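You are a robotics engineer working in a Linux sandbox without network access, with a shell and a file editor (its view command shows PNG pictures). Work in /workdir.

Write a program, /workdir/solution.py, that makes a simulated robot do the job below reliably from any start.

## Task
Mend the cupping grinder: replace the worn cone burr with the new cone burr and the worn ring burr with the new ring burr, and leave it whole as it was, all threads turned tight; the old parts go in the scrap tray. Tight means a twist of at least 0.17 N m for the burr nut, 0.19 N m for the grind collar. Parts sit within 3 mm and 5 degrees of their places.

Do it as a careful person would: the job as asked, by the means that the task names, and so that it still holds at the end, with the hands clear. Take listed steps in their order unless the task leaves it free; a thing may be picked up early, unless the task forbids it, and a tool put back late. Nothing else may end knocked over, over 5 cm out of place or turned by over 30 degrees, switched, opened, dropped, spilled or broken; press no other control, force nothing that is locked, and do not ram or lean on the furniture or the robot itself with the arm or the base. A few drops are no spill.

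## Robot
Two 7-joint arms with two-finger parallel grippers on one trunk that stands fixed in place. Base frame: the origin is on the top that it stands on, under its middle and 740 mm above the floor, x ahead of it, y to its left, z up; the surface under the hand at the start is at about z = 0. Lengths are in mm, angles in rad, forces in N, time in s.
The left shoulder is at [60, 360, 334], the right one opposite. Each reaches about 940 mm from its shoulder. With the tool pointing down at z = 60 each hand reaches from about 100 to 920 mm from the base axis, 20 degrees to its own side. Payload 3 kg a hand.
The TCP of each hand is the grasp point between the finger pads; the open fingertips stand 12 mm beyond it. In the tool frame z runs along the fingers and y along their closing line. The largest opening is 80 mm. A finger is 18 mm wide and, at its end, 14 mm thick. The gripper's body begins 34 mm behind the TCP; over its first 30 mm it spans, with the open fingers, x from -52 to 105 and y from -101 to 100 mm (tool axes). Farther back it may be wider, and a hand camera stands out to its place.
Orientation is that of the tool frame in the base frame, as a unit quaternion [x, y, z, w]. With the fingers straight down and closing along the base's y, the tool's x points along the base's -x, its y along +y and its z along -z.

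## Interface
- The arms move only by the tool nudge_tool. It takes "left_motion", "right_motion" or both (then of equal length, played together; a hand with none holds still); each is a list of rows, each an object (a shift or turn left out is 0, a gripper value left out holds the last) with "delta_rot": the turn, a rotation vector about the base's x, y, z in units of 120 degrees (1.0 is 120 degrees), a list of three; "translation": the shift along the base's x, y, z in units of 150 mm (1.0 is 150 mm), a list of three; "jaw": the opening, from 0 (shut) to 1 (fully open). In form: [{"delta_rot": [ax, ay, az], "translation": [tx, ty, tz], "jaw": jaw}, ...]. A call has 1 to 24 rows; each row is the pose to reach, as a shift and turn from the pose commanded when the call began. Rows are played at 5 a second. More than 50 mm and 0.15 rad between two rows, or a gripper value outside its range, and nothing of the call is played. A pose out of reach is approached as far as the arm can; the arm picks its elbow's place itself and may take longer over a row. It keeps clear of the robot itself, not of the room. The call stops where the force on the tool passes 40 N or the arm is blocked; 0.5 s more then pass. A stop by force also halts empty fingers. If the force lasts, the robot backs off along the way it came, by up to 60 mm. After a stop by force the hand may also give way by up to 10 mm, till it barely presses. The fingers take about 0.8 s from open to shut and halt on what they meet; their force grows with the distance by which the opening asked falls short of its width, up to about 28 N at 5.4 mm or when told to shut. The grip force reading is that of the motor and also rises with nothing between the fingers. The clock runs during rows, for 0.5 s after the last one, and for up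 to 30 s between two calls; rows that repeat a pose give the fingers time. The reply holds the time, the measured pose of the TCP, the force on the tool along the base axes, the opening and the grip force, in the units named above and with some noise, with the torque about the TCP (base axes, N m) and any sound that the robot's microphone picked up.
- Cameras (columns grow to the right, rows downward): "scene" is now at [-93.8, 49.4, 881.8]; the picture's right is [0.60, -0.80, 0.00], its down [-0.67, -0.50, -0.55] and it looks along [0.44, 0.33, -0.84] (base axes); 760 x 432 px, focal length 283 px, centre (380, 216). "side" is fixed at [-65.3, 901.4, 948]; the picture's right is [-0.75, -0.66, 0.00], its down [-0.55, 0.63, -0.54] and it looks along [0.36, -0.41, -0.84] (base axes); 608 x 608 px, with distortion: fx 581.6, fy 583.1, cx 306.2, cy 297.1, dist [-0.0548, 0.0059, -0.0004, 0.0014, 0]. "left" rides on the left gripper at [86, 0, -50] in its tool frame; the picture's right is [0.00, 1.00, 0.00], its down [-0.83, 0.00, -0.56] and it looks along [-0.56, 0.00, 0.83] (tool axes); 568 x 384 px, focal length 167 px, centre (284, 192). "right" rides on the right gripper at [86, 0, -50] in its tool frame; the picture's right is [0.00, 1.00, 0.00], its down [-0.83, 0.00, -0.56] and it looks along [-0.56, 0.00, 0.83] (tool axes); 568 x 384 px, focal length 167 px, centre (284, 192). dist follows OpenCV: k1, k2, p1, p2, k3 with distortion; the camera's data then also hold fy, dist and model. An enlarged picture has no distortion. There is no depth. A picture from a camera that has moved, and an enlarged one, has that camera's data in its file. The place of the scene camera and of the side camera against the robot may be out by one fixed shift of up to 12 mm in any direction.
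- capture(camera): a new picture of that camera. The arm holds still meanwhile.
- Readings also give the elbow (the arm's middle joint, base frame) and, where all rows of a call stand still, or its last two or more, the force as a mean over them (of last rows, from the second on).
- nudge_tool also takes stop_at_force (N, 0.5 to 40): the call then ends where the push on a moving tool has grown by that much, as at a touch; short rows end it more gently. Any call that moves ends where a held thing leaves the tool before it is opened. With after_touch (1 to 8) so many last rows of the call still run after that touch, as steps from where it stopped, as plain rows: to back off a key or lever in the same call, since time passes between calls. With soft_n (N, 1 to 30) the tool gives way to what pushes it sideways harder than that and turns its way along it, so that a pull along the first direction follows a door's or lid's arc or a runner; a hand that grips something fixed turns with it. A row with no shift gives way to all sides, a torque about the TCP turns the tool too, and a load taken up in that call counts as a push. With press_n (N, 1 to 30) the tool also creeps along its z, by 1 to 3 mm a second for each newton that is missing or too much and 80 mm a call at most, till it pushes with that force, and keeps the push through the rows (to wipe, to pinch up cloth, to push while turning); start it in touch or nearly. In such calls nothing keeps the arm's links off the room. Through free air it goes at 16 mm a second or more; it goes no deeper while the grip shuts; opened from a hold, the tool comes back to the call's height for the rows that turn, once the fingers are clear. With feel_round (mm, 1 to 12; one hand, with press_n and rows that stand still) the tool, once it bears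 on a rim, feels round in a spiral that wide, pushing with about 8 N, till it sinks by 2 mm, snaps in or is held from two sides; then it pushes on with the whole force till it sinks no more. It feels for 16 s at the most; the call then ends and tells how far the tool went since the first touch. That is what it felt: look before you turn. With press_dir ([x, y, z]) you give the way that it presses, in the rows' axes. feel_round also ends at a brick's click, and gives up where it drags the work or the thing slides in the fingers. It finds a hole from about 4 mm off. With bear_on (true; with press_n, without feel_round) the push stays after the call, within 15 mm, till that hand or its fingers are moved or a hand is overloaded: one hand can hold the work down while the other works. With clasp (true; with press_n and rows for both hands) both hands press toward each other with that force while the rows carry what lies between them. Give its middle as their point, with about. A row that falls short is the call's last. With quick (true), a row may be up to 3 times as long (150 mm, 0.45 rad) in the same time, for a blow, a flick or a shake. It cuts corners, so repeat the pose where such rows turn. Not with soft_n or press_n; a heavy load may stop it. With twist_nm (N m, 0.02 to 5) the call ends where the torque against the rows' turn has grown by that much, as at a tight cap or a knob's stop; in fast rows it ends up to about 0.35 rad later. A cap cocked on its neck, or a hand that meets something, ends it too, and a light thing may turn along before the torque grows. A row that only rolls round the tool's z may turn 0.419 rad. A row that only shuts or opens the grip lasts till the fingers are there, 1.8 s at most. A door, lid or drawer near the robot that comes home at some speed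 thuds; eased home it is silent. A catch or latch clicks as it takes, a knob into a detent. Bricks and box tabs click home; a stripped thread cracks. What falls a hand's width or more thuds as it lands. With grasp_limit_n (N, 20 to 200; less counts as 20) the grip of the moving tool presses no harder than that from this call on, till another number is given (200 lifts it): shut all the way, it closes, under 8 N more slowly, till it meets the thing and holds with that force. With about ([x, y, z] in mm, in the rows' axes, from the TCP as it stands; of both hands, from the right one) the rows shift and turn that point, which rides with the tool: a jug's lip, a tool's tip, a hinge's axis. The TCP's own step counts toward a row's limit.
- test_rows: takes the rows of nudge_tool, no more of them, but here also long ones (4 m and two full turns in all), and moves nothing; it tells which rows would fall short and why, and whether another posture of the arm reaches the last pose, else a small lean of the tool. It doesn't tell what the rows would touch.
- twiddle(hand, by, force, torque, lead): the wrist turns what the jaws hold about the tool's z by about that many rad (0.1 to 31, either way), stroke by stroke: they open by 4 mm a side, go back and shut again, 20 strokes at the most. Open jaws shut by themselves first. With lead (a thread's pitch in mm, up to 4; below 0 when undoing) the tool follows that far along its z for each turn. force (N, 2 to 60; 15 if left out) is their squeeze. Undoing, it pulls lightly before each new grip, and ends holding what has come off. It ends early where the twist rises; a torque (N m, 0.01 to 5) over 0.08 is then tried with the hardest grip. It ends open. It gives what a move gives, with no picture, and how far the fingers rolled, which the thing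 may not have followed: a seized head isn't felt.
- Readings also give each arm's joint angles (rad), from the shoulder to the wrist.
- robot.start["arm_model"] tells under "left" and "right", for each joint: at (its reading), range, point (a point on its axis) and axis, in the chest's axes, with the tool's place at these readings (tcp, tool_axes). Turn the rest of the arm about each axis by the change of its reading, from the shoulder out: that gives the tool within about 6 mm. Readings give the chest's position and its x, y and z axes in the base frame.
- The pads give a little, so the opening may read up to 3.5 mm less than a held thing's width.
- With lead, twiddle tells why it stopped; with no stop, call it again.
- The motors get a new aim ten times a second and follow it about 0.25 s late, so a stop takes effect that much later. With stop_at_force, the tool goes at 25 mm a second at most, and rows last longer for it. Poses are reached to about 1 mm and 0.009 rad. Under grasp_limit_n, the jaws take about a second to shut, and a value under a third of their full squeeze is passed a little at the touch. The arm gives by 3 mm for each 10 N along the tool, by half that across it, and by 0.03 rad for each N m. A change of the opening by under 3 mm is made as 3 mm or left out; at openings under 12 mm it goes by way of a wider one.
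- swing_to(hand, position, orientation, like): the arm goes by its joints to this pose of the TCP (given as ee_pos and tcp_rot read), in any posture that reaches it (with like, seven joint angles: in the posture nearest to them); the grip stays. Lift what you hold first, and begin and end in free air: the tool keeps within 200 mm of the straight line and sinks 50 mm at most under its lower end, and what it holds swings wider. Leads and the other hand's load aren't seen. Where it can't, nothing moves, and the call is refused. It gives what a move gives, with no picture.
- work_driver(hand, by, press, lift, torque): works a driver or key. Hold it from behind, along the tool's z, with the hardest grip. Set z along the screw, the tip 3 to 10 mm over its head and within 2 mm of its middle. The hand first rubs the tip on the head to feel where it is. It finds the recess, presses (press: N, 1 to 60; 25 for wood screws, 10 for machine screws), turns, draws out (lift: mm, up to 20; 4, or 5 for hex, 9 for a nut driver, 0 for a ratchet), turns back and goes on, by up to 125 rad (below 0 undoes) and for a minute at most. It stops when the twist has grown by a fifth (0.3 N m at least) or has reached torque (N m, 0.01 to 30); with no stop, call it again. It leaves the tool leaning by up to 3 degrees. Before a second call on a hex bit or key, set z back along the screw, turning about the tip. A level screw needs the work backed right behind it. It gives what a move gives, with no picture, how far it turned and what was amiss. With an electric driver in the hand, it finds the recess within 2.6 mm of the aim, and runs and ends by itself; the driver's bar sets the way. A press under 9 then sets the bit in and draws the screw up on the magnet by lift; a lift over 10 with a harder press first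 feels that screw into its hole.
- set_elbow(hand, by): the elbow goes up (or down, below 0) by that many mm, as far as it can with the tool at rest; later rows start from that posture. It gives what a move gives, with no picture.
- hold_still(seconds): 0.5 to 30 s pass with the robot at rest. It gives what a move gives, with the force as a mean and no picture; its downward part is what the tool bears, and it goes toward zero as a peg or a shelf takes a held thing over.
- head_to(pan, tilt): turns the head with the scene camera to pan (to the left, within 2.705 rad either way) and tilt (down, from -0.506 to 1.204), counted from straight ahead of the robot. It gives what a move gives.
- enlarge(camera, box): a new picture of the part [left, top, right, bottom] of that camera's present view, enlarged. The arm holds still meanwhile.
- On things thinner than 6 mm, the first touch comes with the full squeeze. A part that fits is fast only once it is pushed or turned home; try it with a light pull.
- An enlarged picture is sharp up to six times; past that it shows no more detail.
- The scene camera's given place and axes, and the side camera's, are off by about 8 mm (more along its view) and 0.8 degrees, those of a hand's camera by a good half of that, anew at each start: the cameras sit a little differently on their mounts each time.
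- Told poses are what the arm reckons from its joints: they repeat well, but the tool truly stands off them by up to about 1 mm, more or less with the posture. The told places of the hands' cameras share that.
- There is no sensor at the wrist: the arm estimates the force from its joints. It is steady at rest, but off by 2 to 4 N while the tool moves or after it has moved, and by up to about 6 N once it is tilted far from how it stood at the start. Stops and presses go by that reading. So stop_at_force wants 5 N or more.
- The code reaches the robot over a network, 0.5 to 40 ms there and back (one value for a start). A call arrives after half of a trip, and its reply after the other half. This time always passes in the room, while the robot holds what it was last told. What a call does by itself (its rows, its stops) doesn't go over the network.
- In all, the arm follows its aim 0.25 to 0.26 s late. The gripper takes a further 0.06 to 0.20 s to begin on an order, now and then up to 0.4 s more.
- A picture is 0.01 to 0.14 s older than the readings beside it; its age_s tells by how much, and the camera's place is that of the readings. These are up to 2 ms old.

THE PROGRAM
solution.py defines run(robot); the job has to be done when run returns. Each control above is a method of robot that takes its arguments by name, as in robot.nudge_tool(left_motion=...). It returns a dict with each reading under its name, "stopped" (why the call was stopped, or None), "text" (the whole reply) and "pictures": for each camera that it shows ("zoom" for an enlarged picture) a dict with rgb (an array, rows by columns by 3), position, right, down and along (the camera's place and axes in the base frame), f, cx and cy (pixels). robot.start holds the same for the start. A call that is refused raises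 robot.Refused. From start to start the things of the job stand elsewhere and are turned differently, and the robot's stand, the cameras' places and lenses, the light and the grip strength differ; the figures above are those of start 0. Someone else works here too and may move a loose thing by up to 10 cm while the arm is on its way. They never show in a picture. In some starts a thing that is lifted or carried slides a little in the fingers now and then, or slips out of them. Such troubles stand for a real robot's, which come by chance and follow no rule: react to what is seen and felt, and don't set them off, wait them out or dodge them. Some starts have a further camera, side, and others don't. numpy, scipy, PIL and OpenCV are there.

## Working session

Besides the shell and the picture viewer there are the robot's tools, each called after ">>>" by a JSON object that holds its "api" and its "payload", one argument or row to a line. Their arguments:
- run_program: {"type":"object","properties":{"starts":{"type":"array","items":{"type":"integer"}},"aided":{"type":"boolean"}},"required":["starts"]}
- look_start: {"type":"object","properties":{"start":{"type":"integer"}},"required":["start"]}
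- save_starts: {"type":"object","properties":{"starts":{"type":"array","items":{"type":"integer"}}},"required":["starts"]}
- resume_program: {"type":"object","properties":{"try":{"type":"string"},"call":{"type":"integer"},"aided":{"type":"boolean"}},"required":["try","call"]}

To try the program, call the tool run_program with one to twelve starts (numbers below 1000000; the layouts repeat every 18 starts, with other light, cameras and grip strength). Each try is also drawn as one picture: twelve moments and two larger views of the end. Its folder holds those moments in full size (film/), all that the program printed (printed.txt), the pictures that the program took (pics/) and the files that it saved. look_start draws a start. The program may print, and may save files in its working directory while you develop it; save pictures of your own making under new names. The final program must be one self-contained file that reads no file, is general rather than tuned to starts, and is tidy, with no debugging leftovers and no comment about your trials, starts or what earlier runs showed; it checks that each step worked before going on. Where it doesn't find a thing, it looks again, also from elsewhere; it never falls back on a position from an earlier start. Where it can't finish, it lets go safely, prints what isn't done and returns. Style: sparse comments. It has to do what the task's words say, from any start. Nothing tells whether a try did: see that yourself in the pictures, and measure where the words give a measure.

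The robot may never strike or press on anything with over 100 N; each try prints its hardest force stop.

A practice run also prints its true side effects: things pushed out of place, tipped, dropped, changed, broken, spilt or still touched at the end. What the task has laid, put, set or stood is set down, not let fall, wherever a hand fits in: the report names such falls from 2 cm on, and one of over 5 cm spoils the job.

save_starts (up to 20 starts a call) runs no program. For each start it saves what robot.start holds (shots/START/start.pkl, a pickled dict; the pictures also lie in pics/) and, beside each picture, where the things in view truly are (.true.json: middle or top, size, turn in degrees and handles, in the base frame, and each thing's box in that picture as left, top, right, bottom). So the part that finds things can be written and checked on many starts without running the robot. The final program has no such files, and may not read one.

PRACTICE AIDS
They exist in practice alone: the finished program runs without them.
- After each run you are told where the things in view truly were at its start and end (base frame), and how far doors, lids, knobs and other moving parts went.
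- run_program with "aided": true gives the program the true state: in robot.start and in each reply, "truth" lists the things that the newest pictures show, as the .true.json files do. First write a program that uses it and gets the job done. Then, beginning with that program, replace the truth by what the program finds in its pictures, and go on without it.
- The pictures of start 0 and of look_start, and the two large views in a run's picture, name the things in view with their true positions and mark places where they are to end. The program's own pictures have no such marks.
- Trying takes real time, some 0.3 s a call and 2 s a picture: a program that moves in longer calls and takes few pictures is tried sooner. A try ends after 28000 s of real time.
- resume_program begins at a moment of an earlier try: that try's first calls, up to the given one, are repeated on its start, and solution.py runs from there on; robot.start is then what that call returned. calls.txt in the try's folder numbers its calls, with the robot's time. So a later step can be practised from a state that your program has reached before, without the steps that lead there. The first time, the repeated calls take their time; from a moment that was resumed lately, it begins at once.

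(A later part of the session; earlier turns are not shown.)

```bash
cd /workdir && for s in 19 22 25 26 29 34; do echo "== $s"; grep -A1 "REFUSED" runs/015_start$s/log.txt | grep -v '^--' | cut -c1-290 | head -24; done
```

```text
== 19
  #268 REFUSED r [260.0 -9.6 232.9]->[306.4 49.6 200.4] q=[0.65 -0.09 0.64 2.46 2.56 -0.41 -1.87]->[0.94 -0.01 0.09 2.46 0.00 0.69 -1.85] gap=[67, 64, 78, 86, 86, 89, 93, 81, 60, 35, 18] ball=[40, 40, 40, 29, 29, 29, 29, 36, 36, 40, 40] burr nut
  #268 REFUSED r [260.0 -9.6 232.9]->[328.5 115.8 273.3] q=[0.65 -0.09 0.64 2.46 2.56 -0.41 -1.87]->[0.79 -0.05 0.37 2.46 1.28 0.14 -1.86] gap=[67, 62, 64, 71, 78, 83, 86, 85, 86, 87, 89] ball=[40, 40, 40, 40, 40, 40, 29, 29, 29, 29, 29] burr nut
  #269 t=399 r swing e=[0.2 0.2 -0.3] dq=0.08 p=[328.3 61.8 264.2] yaw=1.10 tilt=0.724 F=[-0.7 -0.6 -2.9] Tz=-0.18 o=22.3 m=0.45  
== 22
  #137 REFUSED r [479.2 31.2 193.1]->[333.2 -219.3 78.7] q=[0.33 0.21 0.47 2.32 1.32 0.26 -2.92]->[0.05 0.34 0.54 2.47 2.70 -0.41 -2.69] gap=[58, 61, 70, 58, 63, 59, 41, 34, 25, 23, 31] ball=[29, 29, 15, 15, 40, 40, 40, 40, 40, 40, 40] worn ring burr
  #138 t=192 r swing e=[-0.2 0.2 -0.1] dq=0.10 p=[469.2 -117.4 118.1] yaw=1.37 tilt=0.469 F=[1.5 0.6 -0.7] Tz=0.07 o=43.3 m=0.52  
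== 25
  #80 REFUSED r [322.3 -111.6 177.5]->[214.8 3.4 126.6] q=[-0.05 -0.15 0.97 2.60 -0.28 1.00 -0.49]->[-0.49 0.48 1.51 2.68 -0.89 0.64 -1.35] gap=[65, 50, 37, 27, 20, 17, 18, 19, 20, 23, 31] ball=[40, 40, 40, 40, 40, 40, 40, 40, 40, 40, 40] bean hopper
  #81 t=105 r swing e=[-0.4 -0.2 -0.1] dq=0.03 p=[278.5 -73.0 111.9] yaw=2.36 tilt=0.377 F=[-0.3 0.1 -1.7] Tz=-0.07 o=3.1 m=0.39  
  #269 REFUSED l [351.4 356.9 74.4]->[485.8 181.5 170.0] q=[0.45 0.32 -0.57 2.53 -2.65 -0.38 -0.83]->[0.87 0.00 -0.58 2.62 -1.46 0.17 -0.08] gap=[42, 30, 32, 44, 63, 63, 55, 50, 47, 47, 49] ball=[40, 40, 40, 40, 29, 40, 40, 40, 40, 40, 40] new cone burr
  #270 t=368 l swing e=[-0.1 -0.6 -0.1] dq=0.08 p=[446.6 247.6 113.1] yaw=-2.67 tilt=0.377 F=[0.1 -1.0 -0.5] Tz=0.07 o=16.9 m=0.44  
== 26
  #227 REFUSED l [304.8 50.4 211.4]->[174.3 -274.7 78.2] q=[-1.14 0.57 1.99 2.66 -0.70 0.88 0.63]->[1.08 0.68 0.33 1.83 -0.33 0.69 -1.28] gap=[16, 17, 39, 62, 45, 47, 43, 51, 29, 20, 8] ball=[40, 40, 40, 29, 29, 40, 40, 40, 40, 40, 35] worn cone burr
  #228 t=350 l swing e=[-0.4 0.1 0.2] dq=0.03 p=[255.8 -123.7 145.4] yaw=-1.80 tilt=0.229 F=[-0.1 1.7 -1.0] Tz=0.24 o=17.3 m=0.79  
  #228 REFUSED l [255.8 -123.7 145.4]->[174.3 -274.7 78.2] q=[-0.02 0.61 1.15 2.25 -0.49 0.77 -0.34]->[1.08 0.68 0.33 1.83 -0.33 0.69 -1.28] gap=[46, 43, 44, 49, 52, 41, 31, 25, 21, 21, 8] ball=[29, 40, 40, 40, 40, 40, 40, 40, 40, 40, 35] worn cone burr
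  #229 t=351 l swing e=[0.6 0.6 -0.5] dq=0.01 p=[221.6 -195.7 95.1] yaw=-2.32 tilt=0.170 F=[-1.3 1.6 -0.9] Tz=0.17 o=17.3 m=1.00  
  #229 REFUSED l [221.6 -195.7 95.1]->[174.3 -274.7 78.2] q=[0.53 0.64 0.74 2.04 -0.41 0.73 -0.81]->[1.08 0.68 0.33 1.83 -0.33 0.69 -1.28] gap=[41, 35, 31, 27, 25, 23, 21, 20, 21, 18, 8] ball=[40, 40, 40, 40, 40, 40, 40, 40, 40, 35, 35] worn cone burr
  #230 t=353 l n7 d=[-47.3 -78.6 -17.0] rz=-0.57 p=[184.1 -260.3 77.5] yaw=-2.78 tilt=0.023 F=[-1.0 1.9 -1.5] Tz=0.10 o=17.3 m=0.95  left hand out of reach, approached as far as the arm can: row 7 (row 7: the arm would meet the robot's body; short by 17.0 mm and 0.105 rad)
  #231 REFUSED l [184.2 -260.2 126.9]->[174.3 -274.7 78.2] q=[0.71 0.68 0.72 1.86 -0.56 0.84 -1.06]->[1.08 0.68 0.33 1.83 -0.33 0.69 -1.01] gap=[26, 25, 21, 18, 16, 14, 12, 10, 9, 8, 7] ball=[34, 34, 35, 35, 35, 35, 35, 35, 35, 35, 35] worn cone burr
  #231 REFUSED l [184.2 -260.2 126.9]->[175.7 -265.9 96.8] q=[0.71 0.68 0.72 1.86 -0.56 0.84 -1.06]->[0.90 0.68 0.53 1.84 -0.45 0.76 -1.04] gap=[26, 25, 25, 23, 21, 20, 18, 17, 16, 15, 14] ball=[34, 34, 34, 35, 35, 35, 35, 35, 35, 35, 35] worn cone burr
  #232 t=355 l swing e=[-0.3 -0.4 -0.2] dq=0.01 p=[178.7 -263.2 110.4] yaw=-2.74 tilt=0.028 F=[-0.9 2.9 -0.7] Tz=0.34 o=17.3 m=1.05  
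  #232 REFUSED l [178.7 -263.2 110.4]->[175.7 -265.9 96.8] q=[0.81 0.68 0.62 1.85 -0.51 0.81 -1.05]->[0.90 0.68 0.53 1.84 -0.45 0.76 -1.04] gap=[19, 18, 18, 17, 16, 16, 15, 15, 15, 14, 14] ball=[35, 35, 35, 35, 35, 35, 35, 35, 35, 35, 35] worn cone burr
  #233 t=356 l n2 d=[-3.0 -2.7 -14.0] rz=0.05 p=[178.8 -263.2 107.9] yaw=-2.73 tilt=0.031 F=[-2.0 1.9 -0.3] Tz=0.26 o=17.3 m=1.05  left hand out of reach, approached as far as the arm can: row 1 (row 1: the arm would meet the robot's body; short by 5.0 mm and 0.017 rad)
  #233 REFUSED l [178.8 -263.2 107.9]->[174.3 -274.7 78.2] q=[0.81 0.68 0.62 1.85 -0.51 0.80 -1.04]->[1.08 0.68 0.33 1.83 -0.33 0.69 -1.01] gap=[19, 17, 15, 14, 12, 11, 10, 9, 8, 8, 7] ball=[35, 35, 35, 35, 35, 35, 35, 35, 35, 35, 35] worn cone burr
  #233 REFUSED l [178.8 -263.2 107.9]->[174.8 -267.9 89.6] q=[0.81 0.68 0.62 1.85 -0.51 0.80 -1.04]->[0.94 0.68 0.48 1.84 -0.42 0.75 -1.03] gap=[19, 18, 17, 16, 15, 14, 14, 13, 12, 12, 11] ball=[35, 35, 35, 35, 35, 35, 35, 35, 35, 35, 35] worn cone burr
  #234 t=357 l n2 d=[-4.5 -4.6 -18.3] rz=0.06 p=[178.7 -263.2 108.1] yaw=-2.73 tilt=0.031 F=[-2.0 1.9 -0.4] Tz=0.26 o=17.3 m=1.05  left hand out of reach, approached as far as the arm can: row 1 (row 1: the arm would meet the robot's body; short by 11.0 mm and 0.035 rad)
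  #234 REFUSED l [178.7 -263.2 108.1]->[174.2 -274.7 78.2] q=[0.81 0.68 0.62 1.85 -0.51 0.80 -1.04]->[1.04 0.69 0.37 1.82 -0.38 0.70 -0.73] gap=[18, 17, 15, 14, 12, 11, 10, 9, 8, 7, 7] ball=[35, 35, 35, 35, 35, 35, 35, 35, 35, 35, 35] worn cone burr
  #234 REFUSED l [178.7 -263.2 108.1]->[175.0 -268.2 90.5] q=[0.81 0.68 0.62 1.85 -0.51 0.80 -1.04]->[0.93 0.68 0.50 1.84 -0.44 0.75 -0.88] gap=[18, 17, 17, 16, 15, 14, 14, 13, 12, 12, 11] ball=[35, 35, 35, 35, 35, 35, 35, 35, 35, 35, 35] worn cone burr
  #234 REFUSED l [178.7 -263.2 108.1]->[176.3 -265.5 98.6] q=[0.81 0.68 0.62 1.85 -0.51 0.80 -1.04]->[0.87 0.68 0.56 1.84 -0.48 0.78 -0.96] gap=[18, 18, 17, 17, 17, 16, 16, 15, 15, 15, 14] ball=[35, 35, 35, 35, 35, 35, 35, 35, 35, 35, 35] worn cone burr
  #235 t=358 l n2 d=[-2.1 -2.4 -9.2] rz=0.09 p=[178.5 -263.0 106.8] yaw=-2.73 tilt=0.028 F=[-0.4 1.7 -0.5] Tz=0.24 o=17.3 m=1.05  left hand out of reach, approached as far as the arm can: row 1 (row 1: the arm would meet the robot's body; short by 4.0 mm and 0.035 rad)
  #235 REFUSED l [178.5 -263.0 106.8]->[175.0 -268.2 90.5] q=[0.81 0.68 0.62 1.85 -0.51 0.80 -1.03]->[0.93 0.68 0.50 1.84 -0.44 0.75 -0.88] gap=[18, 18, 17, 16, 15, 14, 14, 13, 12, 12, 11] ball=[35, 35, 35, 35, 35, 35, 35, 35, 35, 35, 35] worn cone burr
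  #236 t=358 l n2 d=[-4.0 -5.1 -16.7] rz=0.18 p=[178.7 -263.1 107.1] yaw=-2.73 tilt=0.030 F=[-0.9 1.8 -0.6] Tz=0.24 o=17.3 m=1.05  left hand out of reach, approached as far as the arm can: row 1 (row 1: the arm would meet the robot's body; short by 10.0 mm and 0.087 rad)
  #236 REFUSED l [178.7 -263.1 107.1]->[174.4 -274.8 78.2] q=[0.81 0.68 0.62 1.85 -0.51 0.80 -1.03]->[1.12 0.67 0.29 1.83 -0.29 0.68 -1.56] gap=[19, 17, 15, 13, 12, 11, 10, 10, 9, 8, 8] ball=[35, 35, 35, 35, 35, 35, 35, 35, 35, 35, 35] worn cone burr
  #236 REFUSED l [178.7 -263.1 107.1]->[174.0 -267.3 88.1] q=[0.81 0.68 0.62 1.85 -0.51 0.80 -1.03]->[0.96 0.68 0.45 1.84 -0.40 0.74 -1.30] gap=[19, 18, 17, 16, 15, 14, 13, 13, 12, 12, 11] ball=[35, 35, 35, 35, 35, 35, 35, 35, 35, 35, 35] worn cone burr
  #236 REFUSED l [178.7 -263.1 107.1]->[175.7 -264.9 96.6] q=[0.81 0.68 0.62 1.85 -0.51 0.80 -1.03]->[0.89 0.68 0.54 1.84 -0.45 0.77 -1.17] gap=[19, 18, 18, 17, 17, 16, 16, 15, 15, 15, 14] ball=[35, 35, 35, 35, 35, 35, 35, 35, 35, 35, 35] worn cone burr
  #237 t=359 l n2 d=[-3.1 -1.8 -10.7] rz=-0.11 p=[178.7 -263.1 107.0] yaw=-2.73 tilt=0.030 F=[-0.9 1.8 -0.6] Tz=0.24 o=17.3 m=1.05  left hand out of reach, approached as far as the arm can: row 1 (row 1: the arm would meet the robot's body; short by 6.0 mm and 0.052 rad)
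== 29
== 34
  #10 REFUSED r [485.3 13.5 427.6]->[306.0 350.0 306.5] q=[0.60 0.01 0.14 1.80 -0.06 1.33 1.25]->[1.12 0.73 0.20 1.07 -0.13 1.35 1.69] gap=[44, 50, 59, 71, 86, 103, 123, 95, 68, 44, 11] ball=[25, 25, 25, 25, 25, 25, 12, 12, 12, 12, 29] None
  #11 t=30 r swing e=[-0.4 -0.9 -1.0] dq=0.02 p=[430.6 197.7 382.8] yaw=-0.43 tilt=0.034 F=[-1.2 -1.1 -2.4] Tz=0.15 o=79.9 m=0.60  
  #11 REFUSED r [430.6 197.7 382.8]->[306.0 350.0 306.5] q=[0.84 0.37 0.19 1.44 -0.10 1.35 1.48]->[1.12 0.73 0.20 1.07 -0.13 1.35 1.69] gap=[104, 114, 123, 109, 95, 82, 69, 56, 44, 29, 11] ball=[25, 25, 12, 12, 12, 12, 12, 12, 12, 29, 29] None
  #12 t=31 r swing e=[0.3 -0.5 -0.0] dq=0.03 p=[376.5 280.0 348.4] yaw=-0.41 tilt=0.016 F=[-1.4 -0.3 -0.2] Tz=-0.07 o=79.9 m=0.48  
  #12 REFUSED r [376.5 280.0 348.4]->[306.0 350.0 306.5] q=[0.96 0.55 0.22 1.25 -0.13 1.35 1.59]->[1.12 0.73 0.20 1.07 -0.13 1.35 1.69] gap=[82, 76, 69, 63, 57, 51, 45, 38, 29, 20, 11] ball=[12, 12, 12, 12, 12, 12, 12, 29, 29, 29, 29] None
  #13 t=33 r n3 d=[-69.6 69.4 -42.0] rz=0.01 p=[311.8 345.0 308.9] yaw=-0.40 tilt=0.004 F=[0.3 -1.5 -0.7] Tz=-0.04 o=79.9 m=0.38  right hand out of reach, approached as far as the arm can: row 3 (row 3: the arm would meet the other arm; short by 7.0 mm and 0.0 rad)
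```

```bash
cd /workdir && for s in 29 34; do echo "== $s"; grep "^  #" runs/015_start$s/log.txt | tail -n 7 | cut -c1-330; done; grep -c REFUSED runs/015_start34/log.txt; echo; grep -n -A45 "^screw_on" runs/015_start19/log.txt | cut -c1-200
```

```text
== 29
  #56 t=79 r n1 d=[-0.2 -0.7 -27.9] rz=0.00 p=[356.9 199.3 278.7] yaw=2.09 tilt=0.003 F=[-2.1 -0.2 0.4] Tz=0.05 o=35.8 m=1.23  
  #57 t=81 r n6 d=[-0.0 -0.0 -22.2] rz=0.00 stop_at_force=6 p=[356.9 199.6 255.7] yaw=2.09 tilt=0.002 F=[0.0 1.6 -0.2] Tz=0.09 o=35.8 m=1.21  
  #58 t=82 r n1 d=[0.1 0.1 0.8] rz=0.00 p=[356.9 199.4 257.0] yaw=2.09 tilt=0.002 F=[0.2 0.6 -1.5] Tz=0.01 o=35.8 m=1.21  
  #59 t=83 r n2 d=[0.0 0.0 0.0] rz=0.00 jaw=0 p=[356.9 199.4 257.1] yaw=2.10 tilt=0.000 F=[0.3 1.3 -1.7] Tz=0.03 o=20.8 m=1.21  
  #60 t=84 r n3 d=[0.0 0.0 32.0] rz=0.00 p=[356.3 199.5 288.9] yaw=2.10 tilt=0.002 F=[-0.1 0.4 -2.5] Tz=-0.04 o=20.8 m=1.25  
  #62 t=86 r swing e=[0.0 0.0 -0.5] dq=0.02 p=[270.8 37.5 399.5] yaw=2.10 tilt=0.004 F=[1.0 1.6 -1.5] Tz=0.07 o=20.8 m=0.78  
  #63 t=89 r swing e=[0.0 0.5 0.1] dq=0.02 p=[237.0 20.6 76.2] yaw=2.36 tilt=0.004 F=[-0.5 0.8 -2.2] Tz=0.06 o=0.0 m=0.38 STOP stopped (right hand): the held thing left the tool; the commanded pose is now the measured stopped (right hand): the held thing left the tool; the commanded pose is now the measured one
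== 34
  #75 t=110 r n1 d=[-0.9 0.7 -27.9] rz=-0.00 p=[348.4 349.8 253.5] yaw=1.57 tilt=0.000 F=[0.0 -1.1 0.2] Tz=0.06 o=30.0 m=0.91  
  #76 t=112 r n6 d=[-0.0 -0.0 -22.5] rz=0.00 stop_at_force=6 p=[348.1 349.7 230.7] yaw=1.57 tilt=0.003 F=[-0.2 -0.9 -2.0] Tz=0.19 o=30.0 m=0.90  
  #77 t=112 r n1 d=[0.6 0.3 0.3] rz=-0.00 p=[349.0 350.3 230.6] yaw=1.57 tilt=0.003 F=[-0.4 -0.7 -2.0] Tz=0.13 o=30.0 m=0.89  
  #78 t=114 r n2 d=[0.0 0.0 0.0] rz=0.00 jaw=0 p=[348.8 350.3 230.8] yaw=1.57 tilt=0.007 F=[-0.7 -1.8 -1.9] Tz=0.06 o=1.9 m=0.90  
  #79 t=115 r n3 d=[0.0 0.0 36.0] rz=0.00 p=[348.6 350.3 268.0] yaw=1.57 tilt=0.007 F=[-0.5 -0.4 -1.8] Tz=-0.11 o=1.9 m=0.92  
  #81 t=119 r swing e=[-0.0 -0.3 0.2] dq=0.03 p=[200.0 67.5 400.2] yaw=1.65 tilt=0.003 F=[1.6 -1.1 -1.2] Tz=0.01 o=1.9 m=0.78  
  #82 t=121 r swing e=[17.9 -8.9 20.8] dq=0.05 p=[185.3 251.8 147.6] yaw=1.83 tilt=0.006 F=[1.9 -3.5 -0.8] Tz=0.11 o=2.4 m=1.11 STOP stopped (right hand): the force on the tool passed its limit at 40 N (the readings are fro stopped (right hand): the force on the tool passed its limit at 40 N (the readings are from after the stop
3

313:screw_on ['right'] #278 real=540 cpu=22
314-  #279 t=412 r n13 d=[0.0 0.0 -1.0] rz=-5.08 p=[306.6 50.1 171.2] yaw=-0.72 tilt=0.004 F=[-0.7 4.5 -1.3] Tz=0.17 o=22.3 m=0.31  
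315-  #280 t=414 r n2 d=[0.0 0.0 0.0] rz=0.00 jaw=36 p=[306.6 50.1 171.1] yaw=-0.72 tilt=0.004 F=[-1.0 0.2 -0.6] Tz=0.17 o=36.1 m=0.31  
316-  #281 t=417 r n13 d=[0.0 0.0 0.0] rz=5.11 p=[306.9 49.7 171.2] yaw=-1.88 tilt=0.002 F=[0.2 -0.8 -0.8] Tz=0.04 o=36.1 m=0.32  
317-  #282 t=418 r n2 d=[0.0 0.0 0.0] rz=0.00 jaw=0 p=[306.2 50.0 171.2] yaw=-1.89 tilt=0.002 F=[-2.7 0.7 0.2] Tz=0.10 o=22.5 m=0.32  
318-  #283 t=421 r n13 d=[0.0 0.0 -1.0] rz=-5.10 p=[306.5 50.0 170.0] yaw=-0.71 tilt=0.000 F=[-2.5 4.0 -1.3] Tz=0.02 o=22.5 m=0.31  
319-  #284 t=423 r n2 d=[0.0 0.0 0.0] rz=0.00 jaw=36 p=[306.5 49.9 169.9] yaw=-0.71 tilt=0.000 F=[-1.5 0.0 -1.3] Tz=0.00 o=36.3 m=0.31  
320-  #285 t=426 r n13 d=[0.0 0.0 0.0] rz=5.11 p=[306.9 49.4 170.2] yaw=-1.88 tilt=0.004 F=[-1.9 0.1 0.4] Tz=0.03 o=36.3 m=0.32  
321-  #286 t=426 r n1 d=[-0.5 0.3 0.1] rz=0.00 p=[306.8 49.4 170.1] yaw=-1.88 tilt=0.004 F=[-1.5 0.1 0.0] Tz=0.02 o=36.3 m=0.32  
322-  #287 t=428 r n2 d=[0.0 0.0 0.0] rz=0.00 jaw=0 p=[306.1 49.9 170.2] yaw=-1.88 tilt=0.002 F=[-3.3 0.4 -1.6] Tz=0.04 o=22.3 m=0.33  
323-  #288 t=431 r n13 d=[0.0 0.0 -1.0] rz=-5.10 p=[306.5 50.1 169.2] yaw=-0.69 tilt=0.002 F=[0.5 1.4 -0.2] Tz=0.05 o=22.3 m=0.32  
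324-  #289 t=432 r n2 d=[0.0 0.0 0.0] rz=0.00 jaw=36 p=[306.5 50.1 169.2] yaw=-0.69 tilt=0.002 F=[1.1 0.7 -0.3] Tz=0.06 o=36.1 m=0.32  
325-  #290 t=435 r n13 d=[0.0 0.0 0.0] rz=5.10 p=[306.5 49.7 169.1] yaw=-1.87 tilt=0.002 F=[-0.7 -0.4 -1.0] Tz=0.04 o=36.1 m=0.32  
326-  #291 t=436 r n2 d=[0.0 0.0 0.0] rz=0.00 jaw=0 p=[306.0 49.6 169.1] yaw=-1.88 tilt=0.004 F=[-4.5 -0.2 0.3] Tz=0.02 o=21.8 m=0.33  
327-  #292 t=440 r n13 d=[0.0 0.0 -1.0] rz=-5.10 p=[307.0 49.7 167.9] yaw=-0.69 tilt=0.006 F=[1.1 1.3 -0.2] Tz=0.06 o=21.8 m=0.31  
328-  #293 t=441 r n2 d=[0.0 0.0 0.0] rz=0.00 jaw=36 p=[306.2 49.2 168.3] yaw=-0.69 tilt=0.006 F=[-1.2 0.2 0.3] Tz=0.05 o=35.9 m=0.31  
329-  #294 t=444 r n13 d=[0.0 0.0 0.0] rz=5.11 p=[306.4 49.5 167.8] yaw=-1.85 tilt=0.002 F=[-0.1 -1.8 -0.6] Tz=-0.01 o=35.9 m=0.31  
330-  #295 t=445 r n2 d=[0.0 0.0 0.0] rz=0.00 jaw=0 p=[306.1 49.7 169.0] yaw=-1.86 tilt=0.003 F=[-2.7 0.4 1.1] Tz=0.19 o=21.8 m=0.32  
331-  #296 t=448 r n13 d=[0.0 0.0 -1.0] rz=-5.10 p=[306.6 49.9 168.0] yaw=-0.68 tilt=0.004 F=[-1.6 0.9 -0.7] Tz=0.05 o=21.8 m=0.33  
332-  #297 t=449 r n2 d=[0.0 0.0 0.0] rz=0.00 jaw=36 p=[306.6 49.9 168.0] yaw=-0.68 tilt=0.004 F=[-1.5 0.1 -0.9] Tz=0.03 o=35.7 m=0.33  
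333-  #298 t=452 r n13 d=[0.0 0.0 0.0] rz=5.10 p=[306.1 49.8 167.9] yaw=-1.86 tilt=0.000 F=[-0.6 0.2 -0.4] Tz=0.05 o=35.7 m=0.30  
334-  #299 t=453 r n1 d=[0.3 -0.1 -0.7] rz=0.00 p=[306.2 49.9 166.8] yaw=-1.87 tilt=0.003 F=[-0.9 1.8 -0.4] Tz=0.07 o=35.7 m=0.32  
335-  #300 t=455 r n2 d=[0.0 0.0 0.0] rz=0.00 jaw=0 p=[306.1 49.9 166.8] yaw=-1.87 tilt=0.003 F=[-1.2 1.9 -0.4] Tz=0.08 o=22.5 m=0.32  
336-  #301 t=457 r n11 d=[0.0 0.0 -0.8] rz=-4.17 p=[306.7 50.2 166.0] yaw=0.24 tilt=0.006 F=[-1.1 2.9 -0.2] Tz=0.04 o=22.5 m=0.57  
337-  #302 t=460 r n10 d=[0.0 0.0 -0.2] rz=-0.95 twist_nm=0.45 p=[306.6 49.8 165.8] yaw=-0.71 tilt=0.004 F=[-1.1 1.6 0.4] Tz=0.04 o=22.5 m=0.30  
338-  #303 t=461 r n2 d=[0.0 0.0 0.0] rz=0.00 jaw=36 p=[306.6 49.8 165.7] yaw=-0.70 tilt=0.004 F=[-1.2 1.2 -0.6] Tz=0.04 o=36.3 m=0.31  
339-  #304 t=464 r n13 d=[0.0 0.0 0.0] rz=5.11 p=[306.6 49.9 165.2] yaw=-1.86 tilt=0.003 F=[-1.2 0.1 -0.5] Tz=-0.01 o=36.3 m=0.33  
340-  #305 t=465 r n1 d=[-0.2 -0.2 1.0] rz=0.00 p=[306.5 49.9 166.4] yaw=-1.87 tilt=0.003 F=[-0.9 -0.3 -0.9] Tz=0.01 o=36.3 m=0.33  
341-  #306 t=466 r n2 d=[0.0 0.0 0.0] rz=0.00 jaw=0 p=[306.1 49.2 166.4] yaw=-1.87 tilt=0.003 F=[-4.2 2.3 -0.7] Tz=0.04 o=22.3 m=0.33  
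342-  #307 t=471 r n24 d=[0.0 0.0 -0.5] rz=-2.40 twist_nm=0.45 p=[306.5 50.0 165.9] yaw=2.01 tilt=0.002 F=[-0.4 1.8 -0.8] Tz=0.03 o=21.8 m=0.57  
343-  #308 t=477 r n24 d=[0.0 0.0 -0.5] rz=-2.40 twist_nm=0.45 p=[306.1 50.4 165.5] yaw=-0.39 tilt=0.004 F=[-1.1 3.4 -1.0] Tz=0.09 o=21.8 m=0.57  
344-  #309 t=478 r n2 d=[0.0 0.0 0.0] rz=0.00 jaw=36 p=[306.3 49.4 165.5] yaw=-0.39 tilt=0.004 F=[0.1 -1.2 -1.8] Tz=0.08 o=35.9 m=0.56  
345-  #310 t=481 r n12 d=[0.0 0.0 0.0] rz=4.80 p=[306.3 49.6 165.2] yaw=-1.86 tilt=0.003 F=[-0.8 0.3 -1.0] Tz=0.04 o=35.9 m=0.32  
346-  #311 t=482 r n2 d=[0.0 0.0 0.0] rz=0.00 jaw=0 p=[306.1 49.7 165.4] yaw=-1.87 tilt=0.004 F=[-2.3 1.0 -0.8] Tz=0.12 o=22.1 m=0.33  
347-  #312 t=487 r n24 d=[0.0 0.0 -0.5] rz=-2.40 twist_nm=0.45 p=[306.3 50.4 165.1] yaw=2.01 tilt=0.004 F=[-1.2 3.8 -1.0] Tz=0.13 o=21.8 m=0.57  
348-  #313 t=492 r n24 d=[0.0 0.0 -0.5] rz=-2.40 twist_nm=0.45 p=[307.1 49.8 165.3] yaw=-0.39 tilt=0.004 F=[1.7 4.3 -0.9] Tz=-0.08 o=22.1 m=0.57  
349-  #314 t=494 r n2 d=[0.0 0.0 0.0] rz=0.00 jaw=36 p=[307.1 49.8 165.2] yaw=-0.39 tilt=0.003 F=[-1.4 0.9 -0.9] Tz=-0.03 o=35.9 m=0.57  
350-  #315 t=497 r n12 d=[0.0 0.0 0.0] rz=4.81 p=[306.5 49.7 164.6] yaw=-1.85 tilt=0.002 F=[-0.8 0.1 0.2] Tz=0.04 o=35.9 m=0.32  
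351-  #316 t=498 r n2 d=[0.0 0.0 0.0] rz=0.00 jaw=0 p=[306.1 49.8 164.6] yaw=-1.86 tilt=0.002 F=[-2.6 1.2 -0.6] Tz=-0.05 o=22.3 m=0.33  
352-  #317 t=505 r n24 d=[0.0 0.0 -0.5] rz=-2.40 twist_nm=0.45 p=[306.6 49.5 164.7] yaw=2.03 tilt=0.002 F=[-1.5 -0.9 0.1] Tz=0.27 o=22.1 m=0.57  
353-  #318 t=511 r n24 d=[0.0 0.0 -0.5] rz=-2.40 twist_nm=0.45 p=[306.8 50.0 164.4] yaw=-0.38 tilt=0.004 F=[-0.9 2.4 0.1] Tz=0.11 o=22.3 m=0.57  
354-  #319 t=512 r n2 d=[0.0 0.0 0.0] rz=0.00 jaw=36 p=[307.0 49.0 164.4] yaw=-0.38 tilt=0.004 F=[-1.5 0.0 0.1] Tz=0.08 o=36.3 m=0.56  
355-  #320 t=515 r n12 d=[0.0 0.0 0.0] rz=4.79 p=[306.7 49.5 163.5] yaw=-1.86 tilt=0.002 F=[-2.5 -0.2 -0.2] Tz=-0.09 o=36.3 m=0.34  
356-  #321 t=515 r n1 d=[-0.3 0.2 1.0] rz=0.00 p=[306.5 49.6 164.3] yaw=-1.87 tilt=0.002 F=[-0.5 0.8 -0.3] Tz=-0.09 o=36.3 m=0.35  
357-  #322 t=517 r n2 d=[0.0 0.0 0.0] rz=0.00 jaw=0 p=[306.0 49.7 164.3] yaw=-1.87 tilt=0.004 F=[-3.7 1.2 0.6] Tz=0.00 o=22.5 m=0.35  
358-  #323 t=524 r n24 d=[0.0 0.0 -0.5] rz=-2.40 twist_nm=0.45 p=[306.5 50.0 164.5] yaw=2.02 tilt=0.002 F=[-0.3 1.8 -2.2] Tz=0.26 o=22.1 m=0.57  
```

View /workdir/runs/015_start34/film.png

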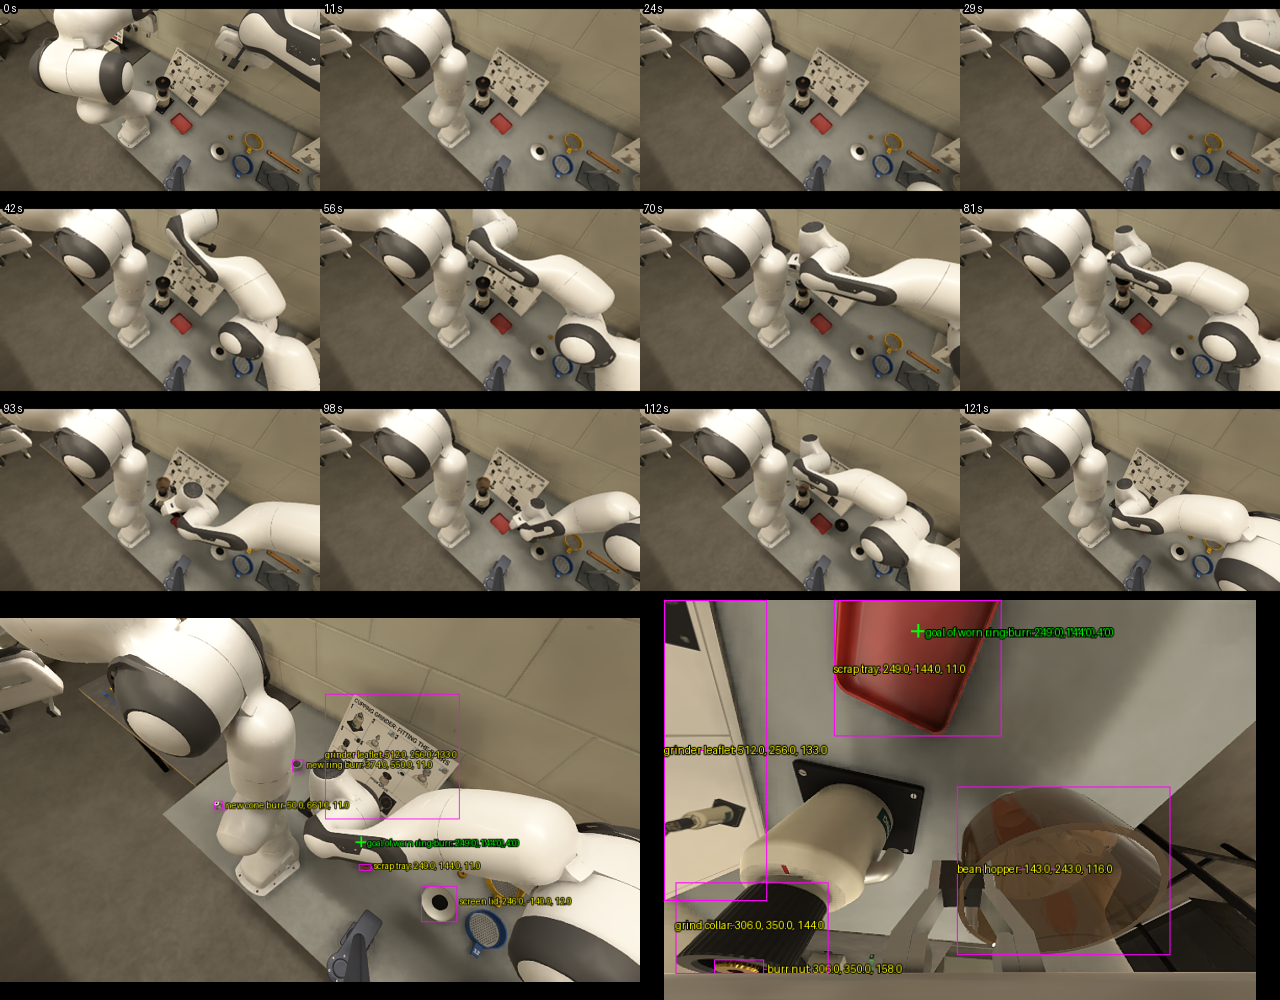

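```bash
cd /workdir && ls runs/015_start34/film runs/015_start34/pics | head -50; tail -n 12 runs/015_start34/log.txt | cut -c1-300; grep -v "^  #" runs/015_start34/log.txt | cut -c1-200 | tail -n 32 | head -n 20; cat dev/xlib.py | head -60
```

```text
runs/015_start34/film:
00_0s.png
01_11s.png
02_24s.png
03_29s.png
04_42s.png
05_56s.png
06_70s.png
07_81s.png
08_93s.png
09_98s.png
10_112s.png
11_121s.png

runs/015_start34/pics:
000_left.json
000_left.png
000_right.json
000_right.png
000_scene.json
000_scene.png
000_side.json
000_side.png
008_scene.json
008_scene.png
009_zoom.json
009_zoom.png
021_zoom.json
021_zoom.png
026_zoom.json
026_zoom.png
030_zoom.json
030_zoom.png
033_zoom.json
033_zoom.png
035_zoom.json
035_zoom.png
038_zoom.json
038_zoom.png
039_zoom.json
039_zoom.png
040_zoom.json
040_zoom.png
041_zoom.json
041_zoom.png
042_zoom.json
042_zoom.png
043_zoom.json
043_zoom.png
044_zoom.json
    arm.travel(options, rise, arm.part.width + 7, self.room.on_grinder(goal))
    ~~~~~~~~~~^^^^^^^^^^^^^^^^^^^^^^^^^^^^^^^^^^^^^^^^^^^^^^^^^^^^^^^^^^^^^^^
  File "solution.py", line 778, in travel
    self.follow(q)
    ~~~~~~~~~~~^^^
  File "solution.py", line 769, in follow
    self.swing(q)
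    ~~~~~~~~~~^^^
  File "solution.py", line 747, in swing
    raise Trouble(f"the {self.name} arm met something")
<run_path>.Trouble: the right arm met something

  V53 held hopper lid moved=[0.0 -0.1 0.3] tilt=0.2 (was 0.0) s=0.60 truth moved=[0.1 -0.4 -0.2] [306.0, 350.0, 278.0] yaw=-90.0 tilt=0 lug=0
set_down ['right', '[126.4 189.3 0.0]'] #53 real=108 cpu=15
  V57 held hopper lid moved=[-0.0 0.1 -0.3] tilt=0.3 (was 0.1) s=0.60 truth moved=[0.3 -0.6 -0.0] [126.0, 190.0, 64.0] yaw=-45.0 tilt=0 lug=45
set_down ['right', '[326.4 29.3 0.0]'] #61 real=125 cpu=16
  V64 held hopper lid moved=[-0.1 -0.3 0.3] tilt=0.2 (was 0.1) s=0.59 truth moved=[0.5 0.0 -0.4] [326.0, 30.0, 64.0] yaw=-45.0 tilt=0 lug=45
  V70 hopper lid half=20 got=None truth=[327.0, 29.0, 14.0] yaw=-45.0 tilt=0 err=
remove ['bean hopper'] #70 real=142 cpu=16
take ['bean hopper', ''] #70 real=142 cpu=16
  V73 bean hopper half=20 got=None truth=[306.0, 350.0, 196.0] yaw=-90.0 tilt=0 err=
  V80 held bean hopper moved=[0.7 -0.4 -0.9] tilt=0.1 (was 0.0) s=0.47 truth moved=[-0.0 0.0 -0.8] [306.0, 350.0, 234.0] yaw=-90.0 tilt=0 lug=-0
set_down ['right', '[126.4 249.3 0.0]'] #80 real=159 cpu=18
ch, arm.part, Pose(spot)) < 4 for each in takers) and self.set_down(arm, spot):
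                                                                               ~~~~~~~~~~~~~^^^^^^^^^^^
  File "solution.py", line 1387, in g
    try: return f(self, *a, **k)
                ~^^^^^^^^^^^^^^^
  File "solution.py", line 1176, in set_down
    self.bring(arm, goal, HOVER)
    ~~~~~~~~~~^^^^^^^^^^^^^^^^^^
  File "solution.py", line 1164, in bring
import numpy as np, pickle
from scipy.spatial.transform import Rotation as Rot
np.set_printoptions(precision=2, suppress=True, linewidth=160)
DOWN=np.diag([-1.,1,-1])
def down(yaw): return Rot.from_euler('z',yaw).as_matrix()@DOWN
def proj(p,X):
    d=np.array(X,float)-p['position']
    z=d@p['along']
    return p['cx']+p['f']*(d@p['right'])/z, p['cy']+p['f']*(d@p['down'])/z
class X:
    def __init__(s,robot,h='left'):
        s.robot=robot; s.h=h; s.r=robot.hold_still(seconds=0.5); s.log=[]
    def pos(s): return np.array(s.r[s.h+'_ee_pos'],float)
    def rot(s): return Rot.from_quat(s.r[s.h+'_tcp_rot']).as_matrix()
    def show(s,tag=''):
        r=s.r;h=s.h
        extra=[l for l in r['text'].split('\n') if not l.startswith(('left_','right_','chest','head pan','time','left joints','right joints','stopped in','stops so far'))]
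        print(f"{tag} t={r['time']} p={r[h+'_ee_pos']} rv={np.degrees(Rot.from_matrix(s.rot()@DOWN.T).as_rotvec())} F={r[h+'_contact_force']} T={r[h+'_torque']} o={r[h+'_opening']} g={r[h+'_grip_force']} q7={r[h+'_joint angles'][6]} stop={(r['stopped'] or '')[:70]} {extra}")
    def go(s,p=None,R=None,jaw=None,step=45,hold=0,tag=None,**kw):
        p0,R0=s.pos(),s.rot()
        d=np.zeros(3) if p is None else np.array(p,float)-p0
        rv=np.zeros(3) if R is None else Rot.from_matrix(R@R0.T).as_rotvec()
        n=max(1,int(np.ceil(max(np.linalg.norm(d)/step,np.linalg.norm(rv)/0.14))))
        k=int(np.ceil(n/(24-hold))); m=int(np.ceil(n/k))
        for j in range(k):
            rows=[dict(translation=list(d/k*min(i+1,m)/m/150),delta_rot=list(rv/k*min(i+1,m)/m/np.radians(120))) for i in range(m+hold)]
            if jaw is not None:
                for x in rows: x['jaw']=jaw/80
            s.r=s.robot.nudge_tool(**{s.h+'_motion':rows},**kw)
            if s.r['stopped']: break
        if tag: s.show(tag)
        return s.r
    def to(s,p,R,tag=None,**kw):
        s.go(p,R,**kw); s.go(p,R,tag=tag,hold=1)
    def jaw(s,w,tag=None,**kw):
        s.r=s.robot.nudge_tool(**{s.h+'_motion':[dict(jaw=w/80)]*2},**kw)
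        if tag: s.show(tag)
    def zoom(s,P,rad,cam=None,full=False):
        cam=cam or s.h
        c=s.robot.capture(camera=cam); p=c['pictures'][cam]
        u,v=proj(p,P); z=(np.array(P)-p['position'])@p['along']; a=max(rad*p['f']/z,p['rgb'].shape[0]/12); b=a*p['rgb'].shape[1]/p['rgb'].shape[0]
        H,W=p['rgb'].shape[:2]; a=min(a,H/2); b=min(b,W/2); u=np.clip(u,b,W-b); v=np.clip(v,a,H-a)
        r=s.robot.enlarge(camera=cam,box=[max(0,u-b),max(0,v-a),min(W,u+b),min(H,v+a)])
        s.truth=r.get('truth') or c.get('truth')
        return r['pictures']['zoom']
    def tr(s,*names):
        for t in s.truth or []:
            if any(n in t['name'] for n in names): print('   ',t['name'],t['centre'],t['size'],t['yaw'],t['tilt'],t['foot_top_z'])
    def roll(s,ang,dz=0.,jaw=None,step=0.41,hold=0,tag=None,fix=None,**kw):
        n=int(np.ceil(abs(ang)/step)); a=-s.rot()[:,2]
        d=np.array([0,0,dz]); e=np.zeros(3)
        if fix is not None: e[:2]=(np.array(fix)-s.pos())[:2]
        rows=[dict(translation=list((e+d*min(i+1,n)/n)/150),delta_rot=[0,0,ang*min(i+1,n)/n/np.radians(120)]) for i in range(n+hold)]
        s.r=s.robot.nudge_tool(**{s.h+'_motion':rows},**kw)
        if tag: s.show(tag)
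    def q7(s): return s.r[s.h+'_joint angles'][6]
    def rel(s,d,n=1,hold=0,tag=None,**kw):
        rows=[dict(translation=list(np.array(d)*min(i+1,n)/n/150)) for i in range(n+hold)]
        s.r=s.robot.nudge_tool(**{s.h+'_motion':rows},**kw)
        if tag: s.show(tag)
```

```bash
cd /workdir && grep "^  #" runs/015_start34/log.txt | sed -n '40,52p' | cut -c1-300; grep "^  #" runs/015_start19/log.txt | tail -n 19 | cut -c1-170
```

```text
  #60 t=90 r n15 d=[-0.0 -0.0 -29.1] rz=0.00 stop_at_force=6 p=[126.0 189.1 50.2] yaw=-2.09 tilt=0.009 F=[-1.2 1.5 -1.0] Tz=0.18 o=20.8 m=0.86  right hand out of reach, approached as far as the arm can: row 2 (row 2: the arm would meet the robot's body; short by 4.0 mm and 0.0 rad)
  #61 t=91 r n1 d=[0.0 0.0 30.0] rz=0.00 p=[126.0 189.1 79.6] yaw=-2.10 tilt=0.009 F=[-1.5 -0.2 -0.9] Tz=-0.01 o=20.8 m=0.84  
  #62 t=93 r swing e=[0.0 -0.4 0.4] dq=0.04 p=[230.6 185.9 210.9] yaw=-2.10 tilt=0.239 F=[-1.1 -0.2 -0.9] Tz=0.01 o=20.8 m=0.75  
  #63 t=95 r swing e=[-0.6 0.3 -0.4] dq=0.03 p=[325.5 29.4 74.6] yaw=-2.10 tilt=0.007 F=[-0.7 -1.0 -0.9] Tz=0.02 o=20.8 m=0.56  
  #65 t=96 r n1 d=[0.6 -0.2 -19.6] rz=-0.00 p=[327.0 28.8 55.1] yaw=-2.10 tilt=0.008 F=[-1.0 0.8 -0.3] Tz=0.16 o=20.8 m=0.57  
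  #66 t=98 r n7 d=[-0.0 -0.0 -26.1] rz=0.00 stop_at_force=6 p=[326.5 29.1 29.0] yaw=-2.10 tilt=0.007 F=[-0.4 -1.0 -1.2] Tz=0.22 o=20.8 m=0.59  
  #67 t=100 r n5 d=[-0.0 -0.0 -8.0] rz=0.00 stop_at_force=6 p=[326.8 28.9 24.9] yaw=-2.10 tilt=0.007 F=[-0.6 -0.8 0.1] Tz=0.21 o=20.8 m=0.59 STOP stopped in row 5 (right hand): the force on the tool changed by as much as was asked; the  
  #68 t=101 r n2 d=[0.0 0.0 0.0] rz=0.00 jaw=30 p=[326.8 28.9 24.8] yaw=-2.10 tilt=0.007 F=[-0.6 -0.7 -0.3] Tz=0.22 o=30.0 m=0.59  
  #69 t=102 r n4 d=[0.0 0.0 50.0] rz=0.00 p=[327.0 28.6 74.7] yaw=-2.10 tilt=0.007 F=[0.7 -0.4 -1.5] Tz=-0.10 o=30.0 m=0.56  
  #71 t=105 r swing e=[-0.1 -0.2 0.0] dq=0.04 p=[294.4 24.0 400.0] yaw=-2.99 tilt=0.002 F=[-0.7 0.5 -0.8] Tz=-0.11 o=30.0 m=0.78  
  #72 t=108 r swing e=[0.5 0.1 -0.1] dq=0.01 p=[349.6 349.4 280.9] yaw=1.57 tilt=0.003 F=[0.5 -0.6 0.2] Tz=0.05 o=30.0 m=0.88  
  #74 t=109 r n2 d=[0.0 0.0 0.0] rz=0.00 jaw=30 p=[349.6 349.3 280.9] yaw=1.57 tilt=0.003 F=[0.4 -0.6 -0.1] Tz=0.03 o=30.0 m=0.88  
  #75 t=110 r n1 d=[-0.9 0.7 -27.9] rz=-0.00 p=[348.4 349.8 253.5] yaw=1.57 tilt=0.000 F=[0.0 -1.1 0.2] Tz=0.06 o=30.0 m=0.91  
  #322 t=517 r n2 d=[0.0 0.0 0.0] rz=0.00 jaw=0 p=[306.0 49.7 164.3] yaw=-1.87 tilt=0.004 F=[-3.7 1.2 0.6] Tz=0.00 o=22.5 m=0.35  
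  #323 t=524 r n24 d=[0.0 0.0 -0.5] rz=-2.40 twist_nm=0.45 p=[306.5 50.0 164.5] yaw=2.02 tilt=0.002 F=[-0.3 1.8 -2.2] Tz=0.26 o=22.1 m=0.57  
  #324 t=530 r n24 d=[0.0 0.0 -0.5] rz=-2.40 twist_nm=0.45 p=[306.6 50.1 164.2] yaw=-0.39 tilt=0.003 F=[-2.1 3.8 -1.0] Tz=-0.04 o=22.3 m=0.57  
  #325 t=532 r n2 d=[0.0 0.0 0.0] rz=0.00 jaw=36 p=[306.6 50.1 164.2] yaw=-0.39 tilt=0.003 F=[-0.3 0.0 -1.2] Tz=-0.08 o=36.3 m=0.57  
  #326 t=535 r n12 d=[0.0 0.0 0.0] rz=4.81 p=[306.5 49.8 163.5] yaw=-1.85 tilt=0.004 F=[-0.7 -0.2 1.2] Tz=0.04 o=36.3 m=0.35  
  #327 t=535 r n1 d=[-0.1 -0.1 1.0] rz=-0.00 p=[306.2 49.6 164.5] yaw=-1.86 tilt=0.006 F=[-1.7 -1.1 0.4] Tz=-0.08 o=36.3 m=0.34  
  #328 t=536 r n2 d=[0.0 0.0 0.0] rz=0.00 jaw=0 p=[306.0 49.7 164.5] yaw=-1.86 tilt=0.006 F=[-2.9 -0.5 0.4] Tz=-0.01 o=22.5 m=0.34  
  #329 t=539 r n24 d=[0.0 0.0 -0.5] rz=-2.40 twist_nm=0.45 p=[305.8 50.1 164.3] yaw=-2.67 tilt=0.004 F=[-0.8 1.8 -1.3] Tz=0.07 o=21.8 m=0.57 STOP stopped in row 10 (right
  #330 t=540 r n2 d=[0.0 0.0 0.0] rz=0.00 jaw=36 p=[305.8 50.1 164.3] yaw=-2.67 tilt=0.004 F=[-2.0 0.2 -1.4] Tz=0.04 o=35.9 m=0.57  
  #331 t=541 r n2 d=[0.0 0.0 0.0] rz=0.00 jaw=0 p=[305.8 50.1 164.3] yaw=-2.67 tilt=0.006 F=[-2.5 -1.5 0.9] Tz=0.04 o=21.8 m=0.57  
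  #332 t=548 r n24 d=[0.0 0.0 -0.5] rz=-2.40 twist_nm=0.45 p=[305.9 49.5 164.3] yaw=1.21 tilt=0.004 F=[-0.1 -2.9 0.8] Tz=0.06 o=22.5 m=0.56  
  #333 t=554 r n20 d=[0.0 0.0 -0.4] rz=-1.90 twist_nm=0.45 p=[306.2 50.4 163.6] yaw=-0.68 tilt=0.004 F=[0.8 -0.7 0.1] Tz=0.27 o=22.3 m=0.31  
  #334 t=555 r n2 d=[0.0 0.0 0.0] rz=0.00 jaw=36 p=[305.9 50.0 163.2] yaw=-0.69 tilt=0.004 F=[-1.0 -0.7 -0.2] Tz=0.03 o=36.1 m=0.30  
  #335 t=558 r n13 d=[0.0 0.0 0.0] rz=5.12 p=[305.5 50.1 163.5] yaw=-1.84 tilt=0.006 F=[-2.1 -1.2 -2.0] Tz=0.02 o=36.1 m=0.33  
  #336 t=559 r n1 d=[0.9 -0.4 1.0] rz=-0.00 p=[306.4 49.1 164.4] yaw=-1.86 tilt=0.006 F=[-0.8 0.8 0.4] Tz=-0.01 o=36.1 m=0.35  
  #337 t=560 r n1 d=[-0.0 0.6 0.1] rz=0.01 p=[306.4 50.1 164.5] yaw=-1.84 tilt=0.006 F=[-0.9 0.1 -0.3] Tz=0.01 o=36.1 m=0.32  
  #338 t=561 r n2 d=[0.0 0.0 0.0] rz=0.00 jaw=0 p=[306.2 50.2 164.5] yaw=-1.84 tilt=0.006 F=[-2.6 0.1 0.1] Tz=0.15 o=22.5 m=0.32  
  #339 t=568 r n24 d=[0.0 0.0 -0.5] rz=-2.40 twist_nm=0.45 p=[306.3 50.2 164.0] yaw=2.05 tilt=0.002 F=[0.1 -1.0 0.3] Tz=0.18 o=21.8 m=0.57  
  #340 t=573 r n24 d=[0.0 0.0 -0.5] rz=-2.40 twist_nm=0.45 p=[306.0 50.2 163.4] yaw=-0.35 tilt=0.002 F=[-3.5 1.6 -0.5] Tz=0.00 o=22.5 m=0.57  
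```

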